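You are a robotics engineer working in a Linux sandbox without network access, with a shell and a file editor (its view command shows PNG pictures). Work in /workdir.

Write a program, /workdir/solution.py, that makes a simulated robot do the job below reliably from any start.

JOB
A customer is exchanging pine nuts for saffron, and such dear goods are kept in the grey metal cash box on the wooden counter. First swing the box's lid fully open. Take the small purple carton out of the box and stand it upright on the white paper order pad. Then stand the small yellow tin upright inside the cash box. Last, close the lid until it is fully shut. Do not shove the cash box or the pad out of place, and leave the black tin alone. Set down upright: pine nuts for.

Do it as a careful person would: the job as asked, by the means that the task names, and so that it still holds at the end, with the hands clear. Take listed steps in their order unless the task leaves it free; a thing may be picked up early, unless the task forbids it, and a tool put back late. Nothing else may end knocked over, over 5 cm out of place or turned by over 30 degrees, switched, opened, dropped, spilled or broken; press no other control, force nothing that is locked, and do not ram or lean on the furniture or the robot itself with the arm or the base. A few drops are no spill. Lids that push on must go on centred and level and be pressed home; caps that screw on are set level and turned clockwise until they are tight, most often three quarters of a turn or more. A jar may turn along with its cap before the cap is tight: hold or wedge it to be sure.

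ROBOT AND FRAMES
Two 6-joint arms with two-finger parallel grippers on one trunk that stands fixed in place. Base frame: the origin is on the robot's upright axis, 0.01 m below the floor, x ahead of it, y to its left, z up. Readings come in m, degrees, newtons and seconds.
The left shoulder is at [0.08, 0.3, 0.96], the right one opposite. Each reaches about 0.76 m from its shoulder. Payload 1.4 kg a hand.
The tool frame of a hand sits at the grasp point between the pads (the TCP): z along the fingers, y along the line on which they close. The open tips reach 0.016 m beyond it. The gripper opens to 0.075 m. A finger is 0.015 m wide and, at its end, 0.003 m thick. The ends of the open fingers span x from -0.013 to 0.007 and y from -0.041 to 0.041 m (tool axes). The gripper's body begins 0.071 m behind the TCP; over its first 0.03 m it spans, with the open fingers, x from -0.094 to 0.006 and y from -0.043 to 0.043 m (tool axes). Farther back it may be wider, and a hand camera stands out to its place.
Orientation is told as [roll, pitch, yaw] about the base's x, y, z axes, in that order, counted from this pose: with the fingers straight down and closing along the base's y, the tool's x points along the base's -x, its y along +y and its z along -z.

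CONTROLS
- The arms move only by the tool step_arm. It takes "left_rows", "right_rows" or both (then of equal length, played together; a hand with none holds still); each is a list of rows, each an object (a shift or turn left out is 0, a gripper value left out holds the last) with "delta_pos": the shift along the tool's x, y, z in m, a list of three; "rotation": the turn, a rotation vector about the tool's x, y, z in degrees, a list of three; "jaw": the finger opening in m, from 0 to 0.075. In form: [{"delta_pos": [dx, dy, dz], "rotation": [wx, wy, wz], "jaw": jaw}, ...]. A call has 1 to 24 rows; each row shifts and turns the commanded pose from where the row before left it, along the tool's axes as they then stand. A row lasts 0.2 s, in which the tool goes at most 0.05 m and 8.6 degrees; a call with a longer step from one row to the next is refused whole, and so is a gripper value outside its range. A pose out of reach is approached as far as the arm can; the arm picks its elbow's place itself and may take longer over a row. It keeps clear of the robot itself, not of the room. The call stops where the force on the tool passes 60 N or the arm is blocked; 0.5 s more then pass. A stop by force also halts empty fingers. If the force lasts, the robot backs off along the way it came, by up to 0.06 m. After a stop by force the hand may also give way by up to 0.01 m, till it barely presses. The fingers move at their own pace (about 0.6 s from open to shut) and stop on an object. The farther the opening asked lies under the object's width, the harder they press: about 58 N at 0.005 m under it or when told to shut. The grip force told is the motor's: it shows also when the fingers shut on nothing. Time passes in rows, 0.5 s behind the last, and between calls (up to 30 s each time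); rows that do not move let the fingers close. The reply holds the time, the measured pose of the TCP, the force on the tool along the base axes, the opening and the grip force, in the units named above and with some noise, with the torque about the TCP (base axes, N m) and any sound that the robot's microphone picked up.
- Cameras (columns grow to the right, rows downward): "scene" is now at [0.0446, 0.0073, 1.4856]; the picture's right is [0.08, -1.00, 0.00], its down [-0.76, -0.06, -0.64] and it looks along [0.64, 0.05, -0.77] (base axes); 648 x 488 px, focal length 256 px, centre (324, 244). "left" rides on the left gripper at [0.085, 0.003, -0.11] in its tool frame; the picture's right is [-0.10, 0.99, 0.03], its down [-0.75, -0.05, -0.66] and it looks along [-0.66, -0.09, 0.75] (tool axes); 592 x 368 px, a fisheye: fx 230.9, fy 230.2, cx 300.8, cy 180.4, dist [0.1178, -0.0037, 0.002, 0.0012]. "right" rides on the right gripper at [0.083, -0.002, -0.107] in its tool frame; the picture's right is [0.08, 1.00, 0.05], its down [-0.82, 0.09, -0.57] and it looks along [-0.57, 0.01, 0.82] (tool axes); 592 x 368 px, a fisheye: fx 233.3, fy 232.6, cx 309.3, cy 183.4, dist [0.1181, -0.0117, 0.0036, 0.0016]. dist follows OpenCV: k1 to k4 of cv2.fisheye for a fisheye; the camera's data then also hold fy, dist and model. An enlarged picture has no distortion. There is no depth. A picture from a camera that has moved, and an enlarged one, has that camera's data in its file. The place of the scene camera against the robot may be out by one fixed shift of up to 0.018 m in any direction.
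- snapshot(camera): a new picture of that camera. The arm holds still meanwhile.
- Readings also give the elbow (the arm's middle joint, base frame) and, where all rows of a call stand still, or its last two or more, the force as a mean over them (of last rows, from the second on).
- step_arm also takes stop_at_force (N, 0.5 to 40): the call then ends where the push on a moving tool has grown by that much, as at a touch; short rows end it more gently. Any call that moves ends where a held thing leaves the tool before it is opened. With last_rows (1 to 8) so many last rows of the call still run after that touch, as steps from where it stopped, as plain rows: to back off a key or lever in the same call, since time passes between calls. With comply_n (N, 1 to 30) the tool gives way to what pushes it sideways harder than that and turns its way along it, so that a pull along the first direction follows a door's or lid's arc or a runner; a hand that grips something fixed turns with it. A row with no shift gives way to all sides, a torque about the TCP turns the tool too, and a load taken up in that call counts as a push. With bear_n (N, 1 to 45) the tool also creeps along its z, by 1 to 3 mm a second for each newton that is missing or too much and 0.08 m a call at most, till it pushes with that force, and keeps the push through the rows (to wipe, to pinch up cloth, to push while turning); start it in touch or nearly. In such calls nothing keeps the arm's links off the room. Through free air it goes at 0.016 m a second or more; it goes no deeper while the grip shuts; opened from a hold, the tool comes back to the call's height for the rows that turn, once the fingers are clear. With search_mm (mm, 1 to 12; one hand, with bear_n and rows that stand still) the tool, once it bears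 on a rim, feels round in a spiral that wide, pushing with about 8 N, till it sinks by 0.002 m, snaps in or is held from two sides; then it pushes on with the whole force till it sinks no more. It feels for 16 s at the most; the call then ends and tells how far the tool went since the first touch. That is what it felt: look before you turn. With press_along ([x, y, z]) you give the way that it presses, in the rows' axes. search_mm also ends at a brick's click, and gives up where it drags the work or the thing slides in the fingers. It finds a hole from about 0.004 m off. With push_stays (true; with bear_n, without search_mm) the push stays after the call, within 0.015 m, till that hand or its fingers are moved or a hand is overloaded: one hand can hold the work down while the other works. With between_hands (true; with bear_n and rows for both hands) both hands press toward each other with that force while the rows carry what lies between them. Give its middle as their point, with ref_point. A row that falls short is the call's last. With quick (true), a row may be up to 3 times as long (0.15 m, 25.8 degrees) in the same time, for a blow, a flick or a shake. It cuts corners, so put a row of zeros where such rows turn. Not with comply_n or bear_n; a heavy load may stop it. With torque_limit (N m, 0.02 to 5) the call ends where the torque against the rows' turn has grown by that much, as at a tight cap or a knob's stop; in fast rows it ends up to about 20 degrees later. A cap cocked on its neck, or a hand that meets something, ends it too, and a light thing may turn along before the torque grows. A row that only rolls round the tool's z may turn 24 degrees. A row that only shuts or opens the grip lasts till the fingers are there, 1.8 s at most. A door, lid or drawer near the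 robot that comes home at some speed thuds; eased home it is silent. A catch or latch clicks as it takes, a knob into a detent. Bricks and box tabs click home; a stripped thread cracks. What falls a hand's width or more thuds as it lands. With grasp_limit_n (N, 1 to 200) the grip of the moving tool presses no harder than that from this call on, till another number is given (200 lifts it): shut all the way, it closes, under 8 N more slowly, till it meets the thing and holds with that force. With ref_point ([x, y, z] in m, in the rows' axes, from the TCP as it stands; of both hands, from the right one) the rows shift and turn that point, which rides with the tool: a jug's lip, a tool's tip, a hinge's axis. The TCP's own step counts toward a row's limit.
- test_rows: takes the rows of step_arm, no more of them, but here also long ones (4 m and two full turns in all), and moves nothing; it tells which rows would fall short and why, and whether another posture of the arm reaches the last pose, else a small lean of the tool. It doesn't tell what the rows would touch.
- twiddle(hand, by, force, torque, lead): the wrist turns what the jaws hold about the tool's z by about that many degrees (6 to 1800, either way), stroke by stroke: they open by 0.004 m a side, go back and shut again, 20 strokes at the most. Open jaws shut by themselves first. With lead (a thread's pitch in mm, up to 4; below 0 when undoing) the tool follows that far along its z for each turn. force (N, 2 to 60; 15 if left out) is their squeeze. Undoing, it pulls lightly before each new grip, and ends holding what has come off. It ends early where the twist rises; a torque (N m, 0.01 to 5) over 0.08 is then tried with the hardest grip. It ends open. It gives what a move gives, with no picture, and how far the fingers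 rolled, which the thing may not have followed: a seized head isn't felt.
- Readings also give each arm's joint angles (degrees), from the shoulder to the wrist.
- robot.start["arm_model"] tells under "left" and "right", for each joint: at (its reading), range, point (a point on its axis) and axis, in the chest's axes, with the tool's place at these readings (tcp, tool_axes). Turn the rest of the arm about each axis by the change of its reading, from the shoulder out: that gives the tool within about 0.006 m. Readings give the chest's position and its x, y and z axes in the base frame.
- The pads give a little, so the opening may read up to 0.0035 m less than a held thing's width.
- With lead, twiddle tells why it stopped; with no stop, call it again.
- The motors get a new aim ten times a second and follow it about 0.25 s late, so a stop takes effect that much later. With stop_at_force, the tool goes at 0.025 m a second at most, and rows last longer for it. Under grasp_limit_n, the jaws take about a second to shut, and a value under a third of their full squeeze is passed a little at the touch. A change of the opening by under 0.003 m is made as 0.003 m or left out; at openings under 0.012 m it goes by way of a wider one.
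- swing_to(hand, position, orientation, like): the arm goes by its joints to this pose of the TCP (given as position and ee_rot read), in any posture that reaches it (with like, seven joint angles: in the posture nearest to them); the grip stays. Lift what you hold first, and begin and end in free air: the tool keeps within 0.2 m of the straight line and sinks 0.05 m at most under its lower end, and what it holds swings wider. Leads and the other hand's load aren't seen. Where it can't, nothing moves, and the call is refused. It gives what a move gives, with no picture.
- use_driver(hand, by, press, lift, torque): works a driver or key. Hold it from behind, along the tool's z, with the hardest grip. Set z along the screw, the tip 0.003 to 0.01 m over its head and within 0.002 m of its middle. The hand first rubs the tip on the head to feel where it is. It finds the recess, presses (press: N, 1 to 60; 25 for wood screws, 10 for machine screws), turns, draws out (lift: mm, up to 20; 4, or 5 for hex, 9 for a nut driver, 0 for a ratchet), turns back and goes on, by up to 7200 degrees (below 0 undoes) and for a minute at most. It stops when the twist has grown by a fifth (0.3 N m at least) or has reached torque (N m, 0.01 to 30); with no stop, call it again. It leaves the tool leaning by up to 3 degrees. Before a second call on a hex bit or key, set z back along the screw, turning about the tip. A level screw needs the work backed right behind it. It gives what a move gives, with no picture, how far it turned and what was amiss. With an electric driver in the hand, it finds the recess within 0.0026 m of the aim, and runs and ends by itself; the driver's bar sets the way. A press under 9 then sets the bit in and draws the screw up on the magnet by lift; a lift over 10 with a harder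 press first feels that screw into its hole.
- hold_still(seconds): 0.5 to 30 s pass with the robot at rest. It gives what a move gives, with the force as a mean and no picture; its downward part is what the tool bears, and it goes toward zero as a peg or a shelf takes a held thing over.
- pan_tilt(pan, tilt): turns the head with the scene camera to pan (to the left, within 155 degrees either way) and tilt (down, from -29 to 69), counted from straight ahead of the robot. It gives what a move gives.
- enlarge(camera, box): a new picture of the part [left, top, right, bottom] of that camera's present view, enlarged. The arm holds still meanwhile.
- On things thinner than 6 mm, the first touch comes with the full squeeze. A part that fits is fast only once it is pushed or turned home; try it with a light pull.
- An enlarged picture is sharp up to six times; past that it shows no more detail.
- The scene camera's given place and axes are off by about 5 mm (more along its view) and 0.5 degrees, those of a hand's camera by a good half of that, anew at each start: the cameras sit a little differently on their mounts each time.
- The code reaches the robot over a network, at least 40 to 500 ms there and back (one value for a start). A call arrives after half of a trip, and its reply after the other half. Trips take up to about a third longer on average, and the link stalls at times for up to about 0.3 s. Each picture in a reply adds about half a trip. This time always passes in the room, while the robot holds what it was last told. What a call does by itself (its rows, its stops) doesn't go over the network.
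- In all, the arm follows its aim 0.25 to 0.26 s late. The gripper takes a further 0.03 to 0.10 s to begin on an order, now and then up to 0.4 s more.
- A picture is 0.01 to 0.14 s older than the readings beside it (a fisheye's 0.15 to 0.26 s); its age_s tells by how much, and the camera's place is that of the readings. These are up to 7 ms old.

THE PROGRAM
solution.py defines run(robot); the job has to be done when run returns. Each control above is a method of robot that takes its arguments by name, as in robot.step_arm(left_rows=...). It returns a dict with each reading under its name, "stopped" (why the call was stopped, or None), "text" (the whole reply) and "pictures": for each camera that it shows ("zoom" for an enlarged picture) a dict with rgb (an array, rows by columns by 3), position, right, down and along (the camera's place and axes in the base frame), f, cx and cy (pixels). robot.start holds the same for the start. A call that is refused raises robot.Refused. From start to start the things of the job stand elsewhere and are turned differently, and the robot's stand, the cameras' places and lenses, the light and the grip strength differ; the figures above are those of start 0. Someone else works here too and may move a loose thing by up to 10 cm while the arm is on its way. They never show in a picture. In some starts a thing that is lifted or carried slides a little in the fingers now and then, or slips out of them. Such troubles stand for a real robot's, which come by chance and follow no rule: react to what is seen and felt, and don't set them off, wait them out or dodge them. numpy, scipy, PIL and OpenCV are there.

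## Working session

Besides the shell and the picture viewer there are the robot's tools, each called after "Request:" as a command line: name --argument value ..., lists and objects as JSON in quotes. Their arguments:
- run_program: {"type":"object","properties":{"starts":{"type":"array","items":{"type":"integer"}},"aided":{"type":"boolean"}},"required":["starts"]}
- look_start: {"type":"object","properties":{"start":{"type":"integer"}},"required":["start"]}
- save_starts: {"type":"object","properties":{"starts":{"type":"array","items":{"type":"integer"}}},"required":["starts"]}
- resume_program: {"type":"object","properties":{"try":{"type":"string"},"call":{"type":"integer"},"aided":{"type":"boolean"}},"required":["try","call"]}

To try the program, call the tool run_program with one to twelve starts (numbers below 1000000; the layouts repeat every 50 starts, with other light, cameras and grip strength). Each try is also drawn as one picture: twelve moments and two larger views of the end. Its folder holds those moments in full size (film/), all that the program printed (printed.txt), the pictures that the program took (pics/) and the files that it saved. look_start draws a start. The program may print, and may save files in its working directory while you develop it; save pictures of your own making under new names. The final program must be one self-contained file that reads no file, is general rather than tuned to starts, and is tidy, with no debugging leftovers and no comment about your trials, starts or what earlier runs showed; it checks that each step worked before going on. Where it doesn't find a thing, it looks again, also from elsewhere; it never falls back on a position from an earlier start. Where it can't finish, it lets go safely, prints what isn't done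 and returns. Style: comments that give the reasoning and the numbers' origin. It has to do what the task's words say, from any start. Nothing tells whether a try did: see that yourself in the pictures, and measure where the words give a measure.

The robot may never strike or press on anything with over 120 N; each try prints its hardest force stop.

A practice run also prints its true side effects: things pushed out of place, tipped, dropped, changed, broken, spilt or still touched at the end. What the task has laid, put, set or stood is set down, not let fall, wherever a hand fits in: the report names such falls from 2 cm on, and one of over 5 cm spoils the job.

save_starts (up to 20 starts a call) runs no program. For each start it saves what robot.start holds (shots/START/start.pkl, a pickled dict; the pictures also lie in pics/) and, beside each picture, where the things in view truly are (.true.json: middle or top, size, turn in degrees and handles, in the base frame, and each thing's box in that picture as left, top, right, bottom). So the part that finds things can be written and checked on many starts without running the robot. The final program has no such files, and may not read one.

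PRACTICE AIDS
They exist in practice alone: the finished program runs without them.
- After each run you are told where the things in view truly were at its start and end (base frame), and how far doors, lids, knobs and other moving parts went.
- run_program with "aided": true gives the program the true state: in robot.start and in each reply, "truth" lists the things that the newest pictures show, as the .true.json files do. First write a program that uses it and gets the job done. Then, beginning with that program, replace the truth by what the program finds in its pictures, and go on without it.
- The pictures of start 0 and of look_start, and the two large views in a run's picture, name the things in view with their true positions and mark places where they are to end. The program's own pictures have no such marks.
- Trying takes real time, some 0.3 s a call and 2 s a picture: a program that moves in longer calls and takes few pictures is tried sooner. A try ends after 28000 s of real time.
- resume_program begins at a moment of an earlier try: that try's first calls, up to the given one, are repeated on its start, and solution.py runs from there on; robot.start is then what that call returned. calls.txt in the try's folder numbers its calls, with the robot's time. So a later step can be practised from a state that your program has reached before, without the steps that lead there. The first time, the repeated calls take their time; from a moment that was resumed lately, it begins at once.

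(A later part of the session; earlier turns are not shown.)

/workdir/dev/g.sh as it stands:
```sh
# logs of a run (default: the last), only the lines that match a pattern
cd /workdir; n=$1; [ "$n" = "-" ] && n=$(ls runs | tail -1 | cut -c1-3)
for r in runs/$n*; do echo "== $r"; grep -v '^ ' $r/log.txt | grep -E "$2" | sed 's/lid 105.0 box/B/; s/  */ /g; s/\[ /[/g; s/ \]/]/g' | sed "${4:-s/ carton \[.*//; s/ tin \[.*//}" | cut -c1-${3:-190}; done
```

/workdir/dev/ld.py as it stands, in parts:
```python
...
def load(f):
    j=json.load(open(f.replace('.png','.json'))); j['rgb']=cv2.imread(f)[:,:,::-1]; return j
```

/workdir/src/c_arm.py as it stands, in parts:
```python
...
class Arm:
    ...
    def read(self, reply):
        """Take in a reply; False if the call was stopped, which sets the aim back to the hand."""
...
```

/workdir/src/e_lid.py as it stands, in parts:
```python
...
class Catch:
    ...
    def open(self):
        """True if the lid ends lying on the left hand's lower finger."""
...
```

Request:
run_program --starts '[116,122,124,126,129,131,132,133]' --aided true

```text
start 116: the program ran to its end; ended at 453 s after 339 calls; force stops 0; side effects: none; picture: runs/096_start116/film.png
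truly, at the start (base frame, m): cash box lid middle [0.548, -0.015, 0.98], turned to -0.0 degrees (shut 0.0, open 105.0); saffron carton middle [0.53, -0.013, 0.938], turned 83.0 degrees; order pad middle [0.636, -0.28, 0.909], turned -109.0 degrees; pine nut tin middle [0.487, -0.195, 0.933], turned -74.0 degrees; pepper tin middle [0.411, -0.385, 0.933], turned 100.0 degrees; cash box middle [0.55, -0.016, 0.931], turned -97.0 degrees; cash register void key middle [0.658, -0.41, 1.073], slid to -0.0 (shut 0.0, open 0.004); cash register drawer release key middle [0.655, -0.462, 1.073], slid to -0.0 (shut 0.0, open 0.004); cash register drawer middle [0.658, -0.56, 0.939], slid to 0.0 (shut 0.0, open 0.24)
truly, at the end (base frame, m): cash box lid middle [0.557, -0.012, 0.98], turned to -0.0 degrees (shut 0.0, open 105.0); saffron carton middle [0.639, -0.287, 0.942], turned 88.0 degrees; order pad middle [0.636, -0.28, 0.909], turned -109.0 degrees; pine nut tin middle [0.561, 0.002, 0.937], turned -74.0 degrees; cash box top [0.559, -0.013, 0.909], turned -99.0 degrees; pepper tin middle [0.411, -0.385, 0.933], turned 100.0 degrees; cash register drawer release key middle [0.655, -0.462, 1.073], slid to -0.0 (shut 0.0, open 0.004); cash register void key middle [0.658, -0.41, 1.073], slid to -0.0 (shut 0.0, open 0.004); cash register total key middle [0.649, -0.566, 1.073], slid to -0.0 (shut 0.0, open 0.004); cash register juice key middle [0.705, -0.465, 1.073], slid to -0.0 (shut 0.0, open 0.004); cash register chestnuts key middle [0.702, -0.517, 1.073], slid to -0.0 (shut 0.0, open 0.004); cash register bag key middle [0.708, -0.413, 1.073], slid to -0.0 (shut 0.0, open 0.004); cash register drawer middle [0.658, -0.56, 0.939], slid to 0.0 (shut 0.0,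 open 0.24)
truly, parts that move: cash box lid turns from 0 (shut) to 105 (open) degrees: -0 at the start, -0 to 105 on the way, -0 at the end; cash register void key slides from 0 (shut) to 4 (open) mm: -0 at the start, -0 to -0 on the way, -0 at the end; cash register drawer release key slides from 0 (shut) to 4 (open) mm: -0 at the start, -0 to -0 on the way, -0 at the end; cash register drawer slides from 0 (shut) to 240 (open) mm: 0 at the start, 0 to 0 on the way, 0 at the end; cash register bag key slides from 0 (shut) to 4 (open) mm: -0 at the start, -0 to -0 on the way, -0 at the end; cash register total key slides from 0 (shut) to 4 (open) mm: -0 at the start, -0 to -0 on the way, -0 at the end; cash register juice key slides from 0 (shut) to 4 (open) mm: -0 at the start, -0 to -0 on the way, -0 at the end; cash register chestnuts key slides from 0 (shut) to 4 (open) mm: -0 at the start, -0 to -0 on the way, -0 at the end
Done.

start 122: the program ran to its end; ended at 468 s after 329 calls; force stops 0; side effects: none; picture: runs/096_start122/film.png
truly, at the start (base frame, m): cash box lid middle [0.563, 0.092, 0.969], turned to -0.0 degrees (shut 0.0, open 105.0); saffron carton middle [0.547, 0.089, 0.933], turned 101.0 degrees; order pad middle [0.657, -0.248, 0.902], turned -132.0 degrees; pine nut tin middle [0.437, -0.071, 0.927], turned 42.0 degrees; pepper tin middle [0.459, -0.312, 0.927], turned 49.0 degrees; cash box middle [0.565, 0.092, 0.923], turned -79.0 degrees; cash register void key middle [0.686, -0.391, 1.067], slid to -0.0 (shut 0.0, open 0.004); cash register drawer release key middle [0.689, -0.443, 1.067], slid to -0.0 (shut 0.0, open 0.004)
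truly, at the end (base frame, m): cash box lid middle [0.578, 0.091, 0.969], turned to -0.0 degrees (shut 0.0, open 105.0); saffron carton middle [0.665, -0.242, 0.937], turned 91.0 degrees; order pad middle [0.657, -0.248, 0.902], turned -132.0 degrees; pine nut tin middle [0.584, 0.092, 0.931], turned 56.0 degrees; cash box top [0.58, 0.092, 0.902], turned -80.0 degrees; pepper tin middle [0.459, -0.312, 0.927], turned 49.0 degrees; cash register void key middle [0.686, -0.391, 1.067], slid to -0.0 (shut 0.0, open 0.004); cash register drawer release key middle [0.689, -0.443, 1.067], slid to -0.0 (shut 0.0, open 0.004); cash register total key middle [0.694, -0.547, 1.067], slid to -0.0 (shut 0.0, open 0.004)
truly, parts that move: cash box lid turns from 0 (shut) to 105 (open) degrees: -0 at the start, -0 to 105 on the way, -0 at the end; cash register void key slides from 0 (shut) to 4 (open) mm: -0 at the start, -0 to -0 on the way, -0 at the end; cash register drawer release key slides from 0 (shut) to 4 (open) mm: -0 at the start, -0 to -0 on the way, -0 at the end; cash register total key slides from 0 (shut) to 4 (open) mm: -0 at the start, -0 to -0 on the way, -0 at the end; cash register bag key slides from 0 (shut) to 4 (open) mm: -0 at the start, -0 to -0 on the way, -0 at the end; cash register granita key slides from 0 (shut) to 4 (open) mm: -0 at the start, -0 to -0 on the way, -0 at the end; cash register juice key slides from 0 (shut) to 4 (open) mm: -0 at the start, -0 to -0 on the way, -0 at the end; cash register wine key slides from 0 (shut) to 4 (open) mm: -0 at the start, -0 to -0 on the way, -0 at the end
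Done.

start 124: the program ran to its end; ended at 447 s after 298 calls; force stops 0; side effects: none; picture: runs/096_start124/film.png
truly, at the start (base frame, m): cash box lid middle [0.534, 0.072, 0.972], turned to -0.0 degrees (shut 0.0, open 105.0); saffron carton middle [0.518, 0.072, 0.936], turned 88.0 degrees; order pad middle [0.601, -0.264, 0.905], turned -19.0 degrees; pine nut tin middle [0.498, -0.098, 0.931], turned 112.0 degrees; pepper tin middle [0.394, -0.291, 0.931], turned 144.0 degrees; cash box middle [0.536, 0.072, 0.926], turned -92.0 degrees; cash register drawer middle [0.63, -0.538, 0.935], slid to 0.0 (shut 0.0, open 0.24); cash register void key middle [0.623, -0.388, 1.07], slid to -0.0 (shut 0.0, open 0.004); cash register drawer release key middle [0.622, -0.44, 1.07], slid to -0.0 (shut 0.0, open 0.004); cash register total key middle [0.622, -0.544, 1.07], slid to -0.0 (shut 0.0, open 0.004); cash register bag key middle [0.673, -0.388, 1.07], slid to -0.0 (shut 0.0, open 0.004); cash register juice key middle [0.672, -0.44, 1.07], slid to -0.0 (shut 0.0, open 0.004); cash register chestnuts key middle [0.672, -0.492, 1.07], slid to -0.0 (shut 0.0, open 0.004)
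truly, at the end (base frame, m): cash box lid middle [0.557, 0.056, 0.972], turned to -0.0 degrees (shut 0.0, open 105.0); saffron carton middle [0.606, -0.267, 0.94], turned 61.0 degrees; order pad middle [0.603, -0.265, 0.905], turned -18.0 degrees; pine nut tin middle [0.557, 0.064, 0.934], turned 72.0 degrees; cash box top [0.559, 0.056, 0.905], turned -94.0 degrees; pepper tin middle [0.394, -0.291, 0.931], turned 144.0 degrees; cash register drawer release key middle [0.622, -0.44, 1.07], slid to -0.0 (shut 0.0, open 0.004); cash register void key middle [0.623, -0.388, 1.07], slid to -0.0 (shut 0.0, open 0.004); cash register total key middle [0.622, -0.544, 1.07], slid to -0.0 (shut 0.0, open 0.004); cash register juice key middle [0.672, -0.44, 1.07], slid to -0.0 (shut 0.0, open 0.004); cash register bag key middle [0.673, -0.388, 1.07], slid to -0.0 (shut 0.0, open 0.004); cash register chestnuts key middle [0.672, -0.492, 1.07], slid to -0.0 (shut 0.0, open 0.004); cash register drawer middle [0.63, -0.538, 0.935], slid to 0.0 (shut 0.0, open 0.24); cash register parsley key middle [0.672, -0.544, 1.07], slid to -0.0 (shut 0.0, open 0.004)
truly, parts that move: cash box lid turns from 0 (shut) to 105 (open) degrees: -0 at the start, -0 to 105 on the way, -0 at the end; cash register drawer slides from 0 (shut) to 240 (open) mm: 0 at the start, 0 to 0 on the way, 0 at the end; cash register void key slides from 0 (shut) to 4 (open) mm: -0 at the start, -0 to -0 on the way, -0 at the end; cash register drawer release key slides from 0 (shut) to 4 (open) mm: -0 at the start, -0 to -0 on the way, -0 at the end; cash register total key slides from 0 (shut) to 4 (open) mm: -0 at the start, -0 to -0 on the way, -0 at the end; cash register bag key slides from 0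 (shut) to 4 (open) mm: -0 at the start, -0 to -0 on the way, -0 at the end; cash register juice key slides from 0 (shut) to 4 (open) mm: -0 at the start, -0 to -0 on the way, -0 at the end; cash register chestnuts key slides from 0 (shut) to 4 (open) mm: -0 at the start, -0 to -0 on the way, -0 at the end
Done.

start 126: the program ran to its end; ended at 474 s after 335 calls; force stops 0; side effects: none; picture: runs/096_start126/film.png
truly, at the start (base frame, m): cash box lid middle [0.58, 0.147, 0.963], turned to -0.0 degrees (shut 0.0, open 105.0); saffron carton middle [0.563, 0.147, 0.924], turned 88.0 degrees; order pad middle [0.715, -0.14, 0.894], turned -93.0 degrees; pine nut tin middle [0.464, -0.125, 0.921], turned -171.0 degrees; pepper tin middle [0.484, -0.253, 0.921], turned 128.0 degrees; cash box middle [0.582, 0.146, 0.915], turned -92.0 degrees
truly, at the end (base frame, m): cash box lid middle [0.597, 0.144, 0.963], turned to -0.0 degrees (shut 0.0, open 105.0); saffron carton middle [0.714, -0.141, 0.928], turned 15.0 degrees; order pad middle [0.715, -0.14, 0.894], turned -93.0 degrees; pine nut tin middle [0.606, 0.141, 0.925], turned -141.0 degrees; cash box top [0.599, 0.144, 0.894], turned -95.0 degrees; pepper tin middle [0.484, -0.253, 0.921], turned 128.0 degrees
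truly, parts that move: cash box lid turns from 0 (shut) to 105 (open) degrees: -0 at the start, -0 to 105 on the way, -0 at the end; cash register void key slides from 0 (shut) to 4 (open) mm: -0 at the start, -0 to -0 on the way, -0 at the end; cash register drawer release key slides from 0 (shut) to 4 (open) mm: -0 at the start, -0 to -0 on the way, -0 at the end; cash register bag key slides from 0 (shut) to 4 (open) mm: -0 at the start, -0 to -0 on the way, -0 at the end; cash register granita key slides from 0 (shut) to 4 (open) mm: -0 at the start, -0 to -0 on the way, -0 at the end; cash register juice key slides from 0 (shut) to 4 (open) mm: -0 at the start, -0 to -0 on the way, -0 at the end; cash register wine key slides from 0 (shut) to 4 (open) mm: -0 at the start, -0 to -0 on the way, -0 at the end; cash register chestnuts key slides from 0 (shut) to 4 (open) mm: -0 at the start, -0 to -0 on the way, -0 at the end
Done.

start 129: the program ran to its end; ended at 562 s after 389 calls; force stops 0; side effects: none; picture: runs/096_start129/film.png
truly, at the start (base frame, m): cash box lid middle [0.661, 0.1, 0.983], turned to -0.0 degrees (shut 0.0, open 105.0); saffron carton middle [0.642, 0.097, 0.934], turned 98.0 degrees; order pad middle [0.701, -0.21, 0.905], turned 107.0 degrees; pine nut tin middle [0.512, 0.019, 0.932], turned 47.0 degrees; pepper tin middle [0.493, -0.274, 0.932], turned 136.0 degrees; cash box middle [0.664, 0.101, 0.929], turned -82.0 degrees; cash register void key middle [0.703, -0.373, 1.07], slid to -0.0 (shut 0.0, open 0.004); cash register drawer middle [0.694, -0.523, 0.935], slid to 0.0 (shut 0.0, open 0.24); cash register drawer release key middle [0.697, -0.425, 1.07], slid to -0.0 (shut 0.0, open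 0.004)
truly, at the end (base frame, m): cash box lid middle [0.674, 0.106, 0.983], turned to -0.0 degrees (shut 0.0, open 105.0); saffron carton middle [0.682, -0.206, 0.938], turned -1.0 degrees; order pad middle [0.701, -0.21, 0.905], turned 107.0 degrees; pine nut tin middle [0.661, 0.092, 0.936], turned 57.0 degrees; pepper tin middle [0.493, -0.274, 0.932], turned 136.0 degrees; cash register total key middle [0.685, -0.528, 1.07], slid to -0.0 (shut 0.0, open 0.004); cash register drawer release key middle [0.697, -0.425, 1.07], slid to -0.0 (shut 0.0, open 0.004); cash register void key middle [0.703, -0.373, 1.07], slid to -0.0 (shut 0.0, open 0.004)
truly, parts that move: cash box lid turns from 0 (shut) to 105 (open) degrees: -0 at the start, -0 to 105 on the way, -0 at the end; cash register void key slides from 0 (shut) to 4 (open) mm: -0 at the start, -0 to -0 on the way, -0 at the end; cash register drawer slides from 0 (shut) to 240 (open) mm: 0 at the start, 0 to 0 on the way, 0 at the end; cash register drawer release key slides from 0 (shut) to 4 (open) mm: -0 at the start, -0 to -0 on the way, -0 at the end; cash register total key slides from 0 (shut) to 4 (open) mm: -0 at the start, -0 to -0 on the way, -0 at the end; cash register bag key slides from 0 (shut) to 4 (open) mm: -0 at the start, -0 to -0 on the way, -0 at the end; cash register granita key slides from 0 (shut) to 4 (open) mm: -0 at the start, -0 to -0 on the way, -0 at the end; cash register juice key slides from 0 (shut) to 4 (open) mm: -0 at the start, -0 to -0 on the way, -0 at the end
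Done.

start 131: the program ran to its end; ended at 447 s after 263 calls; force stops 0; side effects: none; picture: runs/096_start131/film.png
truly, at the start (base frame, m): cash box lid middle [0.577, 0.085, 0.986], turned to -0.0 degrees (shut 0.0, open 105.0); saffron carton middle [0.559, 0.089, 0.943], turned 77.0 degrees; order pad middle [0.662, -0.177, 0.914], turned -167.0 degrees; pine nut tin middle [0.484, -0.185, 0.94], turned -163.0 degrees; pepper tin middle [0.458, -0.296, 0.94], turned 63.0 degrees; cash box middle [0.579, 0.085, 0.936], turned -103.0 degrees; cash register void key middle [0.674, -0.353, 1.078], slid to -0.0 (shut 0.0, open 0.004); cash register drawer release key middle [0.674, -0.405, 1.078], slid to -0.0 (shut 0.0, open 0.004); cash register drawer middle [0.684, -0.503, 0.944], slid to 0.0 (shut 0.0, open 0.24)
truly, at the end (base frame, m): cash box lid middle [0.594, 0.08, 0.986], turned to -0.0 degrees (shut 0.0, open 105.0); saffron carton middle [0.653, -0.173, 0.947], turned -29.0 degrees; order pad middle [0.663, -0.177, 0.914], turned -167.0 degrees; pine nut tin middle [0.602, 0.079, 0.944], turned -133.0 degrees; cash box top [0.596, 0.079, 0.914], turned -106.0 degrees; pepper tin middle [0.458, -0.296, 0.94], turned 63.0 degrees; cash register drawer release key middle [0.674, -0.405, 1.078], slid to -0.0 (shut 0.0, open 0.004); cash register void key middle [0.674, -0.353, 1.078], slid to -0.0 (shut 0.0, open 0.004); cash register total key middle [0.676, -0.509, 1.078], slid to -0.0 (shut 0.0, open 0.004); cash register drawer middle [0.684, -0.503, 0.944], slid to 0.0 (shut 0.0, open 0.24); cash register juice key middle [0.724, -0.405, 1.078], slid to -0.0 (shut 0.0, open 0.004); cash register chestnuts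 key middle [0.725, -0.457, 1.078], slid to -0.0 (shut 0.0, open 0.004)
truly, parts that move: cash box lid turns from 0 (shut) to 105 (open) degrees: -0 at the start, -0 to 105 on the way, -0 at the end; cash register void key slides from 0 (shut) to 4 (open) mm: -0 at the start, -0 to -0 on the way, -0 at the end; cash register drawer release key slides from 0 (shut) to 4 (open) mm: -0 at the start, -0 to -0 on the way, -0 at the end; cash register drawer slides from 0 (shut) to 240 (open) mm: 0 at the start, 0 to 0 on the way, 0 at the end; cash register bag key slides from 0 (shut) to 4 (open) mm: -0 at the start, -0 to -0 on the way, -0 at the end; cash register total key slides from 0 (shut) to 4 (open) mm: -0 at the start, -0 to -0 on the way, -0 at the end; cash register juice key slides from 0 (shut) to 4 (open) mm: -0 at the start, -0 to -0 on the way, -0 at the end; cash register chestnuts key slides from 0 (shut) to 4 (open) mm: -0 at the start, -0 to -0 on the way, -0 at the end
Done.

start 132: the program ran to its end; ended at 411 s after 287 calls; force stops 0; side effects: none; picture: runs/096_start132/film.png
truly, at the start (base frame, m): cash box lid middle [0.579, 0.016, 0.974], turned to -0.0 degrees (shut 0.0, open 105.0); saffron carton middle [0.561, 0.022, 0.927], turned 72.0 degrees; order pad middle [0.59, -0.301, 0.898], turned 13.0 degrees; pine nut tin middle [0.439, -0.144, 0.925], turned 106.0 degrees; pepper tin middle [0.406, -0.359, 0.925], turned 51.0 degrees; cash box middle [0.581, 0.015, 0.922], turned -108.0 degrees; cash register void key middle [0.632, -0.467, 1.062], slid to -0.0 (shut 0.0, open 0.004)
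truly, at the end (base frame, m): cash box lid middle [0.581, 0.014, 0.974], turned to -0.0 degrees (shut 0.0, open 105.0); saffron carton middle [0.582, -0.292, 0.931], turned -14.0 degrees; order pad middle [0.59, -0.301, 0.898], turned 13.0 degrees; pine nut tin middle [0.591, 0.016, 0.929], turned 125.0 degrees; cash box top [0.583, 0.013, 0.898], turned -107.0 degrees; pepper tin middle [0.406, -0.359, 0.925], turned 51.0 degrees; cash register void key middle [0.632, -0.467, 1.062], slid to -0.0 (shut 0.0, open 0.004); cash register drawer release key middle [0.627, -0.519, 1.062], slid to -0.0 (shut 0.0, open 0.004); cash register total key middle [0.616, -0.622, 1.062], slid to -0.0 (shut 0.0, open 0.004); cash register bag key middle [0.682, -0.472, 1.062], slid to -0.0 (shut 0.0, open 0.004); cash register juice key middle [0.676, -0.523, 1.062], slid to -0.0 (shut 0.0, open 0.004); cash register chestnuts key middle [0.671, -0.575, 1.062], slid to -0.0 (shut 0.0, open 0.004); cash register drawer middle [0.625, -0.617, 0.928], slid to 0.0 (shut 0.0, open 0.24); cash register parsley key middle [0.666, -0.627, 1.062], slid to -0.0 (shut 0.0, open 0.004)
truly, parts that move: cash box lid turns from 0 (shut) to 105 (open) degrees: -0 at the start, -0 to 105 on the way, -0 at the end; cash register void key slides from 0 (shut) to 4 (open) mm: -0 at the start, -0 to -0 on the way, -0 at the end; cash register drawer release key slides from 0 (shut) to 4 (open) mm: -0 at the start, -0 to -0 on the way, -0 at the end; cash register total key slides from 0 (shut) to 4 (open) mm: -0 at the start, -0 to -0 on the way, -0 at the end; cash register bag key slides from 0 (shut) to 4 (open) mm: -0 at the start, -0 to -0 on the way, -0 at the end; cash register juice key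 slides from 0 (shut) to 4 (open) mm: -0 at the start, -0 to -0 on the way, -0 at the end; cash register chestnuts key slides from 0 (shut) to 4 (open) mm: -0 at the start, -0 to -0 on the way, -0 at the end; cash register drawer slides from 0 (shut) to 240 (open) mm: 0 at the start, 0 to 0 on the way, 0 at the end
Done.

start 133: the program ran to its end; ended at 487 s after 363 calls; force stops 0; side effects: none; picture: runs/096_start133/film.png
truly, at the start (base frame, m): cash box lid middle [0.556, 0.041, 0.98], turned to -0.0 degrees (shut 0.0, open 105.0); saffron carton middle [0.54, 0.035, 0.939], turned 111.0 degrees; order pad middle [0.538, -0.194, 0.911], turned 179.0 degrees; pine nut tin middle [0.401, -0.117, 0.936], turned -50.0 degrees; pepper tin middle [0.399, -0.345, 0.936], turned 101.0 degrees; cash box middle [0.558, 0.042, 0.932], turned -69.0 degrees; cash register void key middle [0.638, -0.378, 1.075], slid to -0.0 (shut 0.0, open 0.004); cash register drawer release key middle [0.639, -0.43, 1.075], slid to -0.0 (shut 0.0, open 0.004)
truly, at the end (base frame, m): cash box lid middle [0.566, 0.049, 0.98], turned to -0.0 degrees (shut 0.0, open 105.0); saffron carton middle [0.536, -0.199, 0.943], turned 105.0 degrees; order pad middle [0.538, -0.194, 0.911], turned 179.0 degrees; pine nut tin middle [0.573, 0.061, 0.94], turned -61.0 degrees; cash box top [0.568, 0.049, 0.911], turned -73.0 degrees; pepper tin middle [0.399, -0.345, 0.936], turned 101.0 degrees; cash register drawer release key middle [0.639, -0.43, 1.075], slid to -0.0 (shut 0.0, open 0.004); cash register void key middle [0.638, -0.378, 1.075], slid to -0.0 (shut 0.0, open 0.004); cash register total key middle [0.641, -0.534, 1.075], slid to -0.0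 (shut 0.0, open 0.004); cash register juice key middle [0.689, -0.429, 1.075], slid to -0.0 (shut 0.0, open 0.004); cash register bag key middle [0.688, -0.377, 1.075], slid to -0.0 (shut 0.0, open 0.004); cash register chestnuts key middle [0.69, -0.481, 1.075], slid to -0.0 (shut 0.0, open 0.004); cash register drawer middle [0.649, -0.527, 0.941], slid to 0.0 (shut 0.0, open 0.24); cash register parsley key middle [0.691, -0.533, 1.075], slid to -0.0 (shut 0.0, open 0.004)
truly, parts that move: cash box lid turns from 0 (shut) to 105 (open) degrees: -0 at the start, -0 to 105 on the way, -0 at the end; cash register void key slides from 0 (shut) to 4 (open) mm: -0 at the start, -0 to -0 on the way, -0 at the end; cash register drawer release key slides from 0 (shut) to 4 (open) mm: -0 at the start, -0 to -0 on the way, -0 at the end; cash register bag key slides from 0 (shut) to 4 (open) mm: -0 at the start, -0 to -0 on the way, -0 at the end; cash register total key slides from 0 (shut) to 4 (open) mm: -0 at the start, -0 to -0 on the way, -0 at the end; cash register juice key slides from 0 (shut) to 4 (open) mm: -0 at the start, -0 to -0 on the way, -0 at the end; cash register chestnuts key slides from 0 (shut) to 4 (open) mm: -0 at the start, -0 to -0 on the way, -0 at the end; cash register drawer slides from 0 (shut) to 240 (open) mm: 0 at the start, 0 to 0 on the way, 0 at the end
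Done.
```

```bash
cd /workdir; cat > dev/sum.py <<'E'
import sys,glob,pickle,numpy as np,re
for r in sorted(glob.glob('/workdir/runs/'+sys.argv[1]+'*')):
    try: o=pickle.load(open(r+'/out.pkl','rb'))
    except Exception as e: print(r,e); continue
    a,b=o[0]['truth'],o[-1]['truth']; log=open(r+'/log.txt').read()
    if not b: print(r[-13:],open(r+'/printed.txt').read().strip()[-60:]); continue
    c,p=b['saffron carton'],b['order pad']
    R=lambda d:np.array([[np.cos(np.radians(d)),-np.sin(np.radians(d))],[np.sin(np.radians(d)),np.cos(np.radians(d))]])
    K=np.array([(i*c['size'][0]/2,j*c['size'][1]/2) for i in(-1,1) for j in(-1,1)])@R(c['yaw']).T+c['centre'][:2]
    m=(np.array(p['size'][:2])/2-abs((K-p['centre'][:2])@R(p['yaw']))).min()
    d=lambda n:1000*np.linalg.norm(np.subtract(a[n]['centre'],b[n]['centre'])[:2])
    off=1000*np.linalg.norm(np.subtract(c['centre'],p['centre'])[:2])
    print(r[-12:],f"box {d('cash box'):.0f} pad {d('order pad'):.0f} black {d('pepper tin'):.0f} | carton off {off:.0f} margin {m*1000:.0f} t{c['tilt']} | lids {log.count(' spread ')} lips {log.count(' lip ')} nails {log.count(' nail ')} pull {re.findall(r'pull ([0-9]+) [TF]',log)[-1:]} plans {log.count(' plan ')} pinch {log.count(' pinched ')} press {log.count(' pressed ')} slip {log.count('left the tool')} thud {log.count(chr(39)+'heard: thud')} bow {log.count('bow')} range {log.count('range')} |",open(r+'/printed.txt').read().strip()[-50:])
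E
python dev/sum.py '09[456]'; sh dev/g.sh 096_start124 'pull [0-9]+ [TF]|relaxed|propped|gone|half|inside|arc 104|let go|pushed|!!' 150
```

```text
094_start103 box 7 pad 0 black 0 | carton off 1 margin 8 t0 | lids 1 lips 1 nails 1 pull ['12'] plans 2 pinch 1 press 0 slip 0 thud 0 bow 0 range 0 | Done.
094_start104 box 10 pad 0 black 0 | carton off 23 margin -14 t0 | lids 1 lips 1 nails 1 pull ['12'] plans 2 pinch 1 press 0 slip 0 thud 0 bow 0 range 0 | Done.
094_start107 box 18 pad 0 black 0 | carton off 13 margin 16 t0 | lids 1 lips 3 nails 1 pull ['12'] plans 2 pinch 1 press 0 slip 0 thud 0 bow 0 range 1 | Done.
094_start113 box 10 pad 1 black 0 | carton off 8 margin 5 t0 | lids 1 lips 1 nails 1 pull ['12'] plans 3 pinch 1 press 0 slip 0 thud 0 bow 0 range 0 | Done.
094_start116 box 2 pad 0 black 0 | carton off 286 margin -189 t0 | lids 1 lips 0 nails 0 pull [] plans 0 pinch 0 press 0 slip 0 thud 0 bow 0 range 0 | t the lid (the finger does not meet the cash box).
094_start117 box 11 pad 0 black 0 | carton off 9 margin -0 t0 | lids 1 lips 1 nails 1 pull ['16'] plans 4 pinch 1 press 0 slip 0 thud 0 bow 0 range 0 | Done.
094_start118 box 13 pad 1 black 0 | carton off 4 margin 10 t0 | lids 1 lips 1 nails 1 pull ['12'] plans 2 pinch 1 press 0 slip 0 thud 0 bow 0 range 0 | Done.
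094_start119 box 8 pad 0 black 0 | carton off 2 margin 5 t0 | lids 1 lips 1 nails 1 pull ['16'] plans 4 pinch 1 press 0 slip 1 thud 0 bow 0 range 0 | Done.
095_start116 box 36 pad 0 black 0 | carton off 259 margin -160 t0 | lids 1 lips 2 nails 1 pull ['20'] plans 0 pinch 0 press 0 slip 0 thud 0 bow 0 range 0 | nother try would shove the cash box out of place).
095_start120 box 16 pad 0 black 0 | carton off 9 margin 17 t0 | lids 1 lips 1 nails 1 pull ['24'] plans 2 pinch 1 press 0 slip 0 thud 0 bow 0 range 0 | Done.
095_start121 box 12 pad 0 black 0 | carton off 19 margin -1 t0 | lids 1 lips 1 nails 1 pull ['16'] plans 4 pinch 1 press 0 slip 0 thud 0 bow 0 range 0 | Done.
095_start122 box 14 pad 0 black 0 | carton off 7 margin 3 t0 | lids 1 lips 1 nails 1 pull ['12'] plans 6 pinch 0 press 0 slip 1 thud 0 bow 0 range 0 | d (no hand can bring the yellow tin to its place).
095_start123 box 8 pad 0 black 0 | carton off 10 margin 1 t0 | lids 1 lips 1 nails 1 pull ['12'] plans 4 pinch 1 press 0 slip 1 thud 0 bow 0 range 0 | Done.
095_start124 box 24 pad 0 black 0 | carton off 325 margin -260 t0 | lids 3 lips 3 nails 3 pull ['28'] plans 0 pinch 0 press 0 slip 3 thud 0 bow 0 range 0 |  the box, shut the lid (the lid does not come up).
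095_start125 box 15 pad 4 black 0 | carton off 4 margin 8 t0 | lids 1 lips 1 nails 1 pull ['20'] plans 2 pinch 1 press 0 slip 0 thud 0 bow 0 range 0 | Done.
095_start128 box 16 pad 0 black 0 | carton off 5 margin 7 t0 | lids 1 lips 1 nails 1 pull ['12'] plans 3 pinch 1 press 0 slip 0 thud 0 bow 0 range 0 | Done.
096_start116 box 11 pad 0 black 0 | carton off 8 margin 14 t0 | lids 1 lips 2 nails 1 pull ['28'] plans 2 pinch 1 press 0 slip 0 thud 0 bow 2 range 0 | Done.
096_start122 box 14 pad 0 black 0 | carton off 10 margin 7 t0 | lids 1 lips 1 nails 1 pull ['12'] plans 3 pinch 1 press 0 slip 0 thud 0 bow 0 range 0 | Done.
096_start124 box 27 pad 2 black 0 | carton off 4 margin 7 t0 | lids 1 lips 1 nails 1 pull ['24'] plans 2 pinch 1 press 0 slip 1 thud 0 bow 0 range 0 | Done.
096_start126 box 16 pad 0 black 0 | carton off 1 margin 7 t0 | lids 1 lips 1 nails 1 pull ['20'] plans 3 pinch 1 press 0 slip 0 thud 0 bow 0 range 0 | Done.
096_start129 box 11 pad 0 black 0 | carton off 19 margin -7 t0 | lids 1 lips 1 nails 1 pull ['12'] plans 5 pinch 1 press 0 slip 0 thud 0 bow 0 range 0 | Done.
096_start131 box 17 pad 1 black 0 | carton off 11 margin 5 t0 | lids 1 lips 1 nails 1 pull ['12'] plans 2 pinch 1 press 0 slip 0 thud 0 bow 0 range 1 | Done.
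096_start132 box 19 pad 0 black 0 | carton off 12 margin 5 t0 | lids 1 lips 1 nails 1 pull ['16'] plans 2 pinch 1 press 0 slip 0 thud 0 bow 0 range 0 | Done.
096_start133 box 11 pad 0 black 0 | carton off 5 margin 5 t0 | lids 1 lips 2 nails 1 pull ['24'] plans 3 pinch 1 press 0 slip 0 thud 0 bow 0 range 0 | Done.
== runs/096_start124
#123 pull 12 True [-0.6 8.8 -3.7] [-0.2 0.1 2.1] 0.007 || lid 0.1 box 9,-2 y0 t0
#125 pull 16 True [0.7 7.6 -3.5] [0.2 -1.2 1.8] 0.007 || lid 0.1 box 10,-4 y0 t0
#127 pull 20 True [1.3 7.1 -3.3] [0.7 -1.7 2.6] 0.007 || lid 0.1 box 10,-5 y0 t0
#129 !! stopped in row 7 (right hand): the held thing left the tool; the commanded pose is now the measured one [] || lid 7.7 box 12,-7 y-3 t0
#129 pull 24 False [24.8 18.9 -5.5] [-3.7 5.3 39.9] 0 || lid 7.7 box 12,-7 y-3 t0
#131 relaxed [14.5 6.3 4.1] [3.4 2.5 61.2] 0 || lid 7.0 box 14,-9 y-3 t0
#133 propped [32.4 -1.7 23.6] [3.4 2.5 61.2] 0 || lid 11.4 box 25,-17 y-5 t0
#135 gone 1 || lid 11.4 box 25,-17 y-5 t0
#137 gone 2 || lid 11.4 box 25,-17 y-5 t0
#140 lifter gone [32.4 -1.7 23.6] || lid 11.4 box 25,-17 y-5 t0
#141 half [-2. -0.5 -21.1] [0.1 0.4 0.3 3.6 -0.5 1.3] || lid 30.3 box 25,-17 y-6 t0
#142 inside [-2.7 -1.4 -15.7] [-0.005 -0.154 1.167 1.796 -0.698 0.155] || lid 46.9 box 25,-17 y-6 t0
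#149 arc 104 [-2.9 -5.4 -27.5] [-0.5 0.3 1.6 2.3 -0.2 1.1] || lid 98.0 box 22,-16 y-4 t0
#150 let go || B 22,-16 y-4 t0
#155 pushed [21. -8.5 0.] || B 22,-16 y-4 t0
#277 pushed [0.997 -0.19 0.] || B 22,-16 y-4 t0
#294 !! None ['heard: click'] || lid -0.0 box 23,-16 y-2 t0
```

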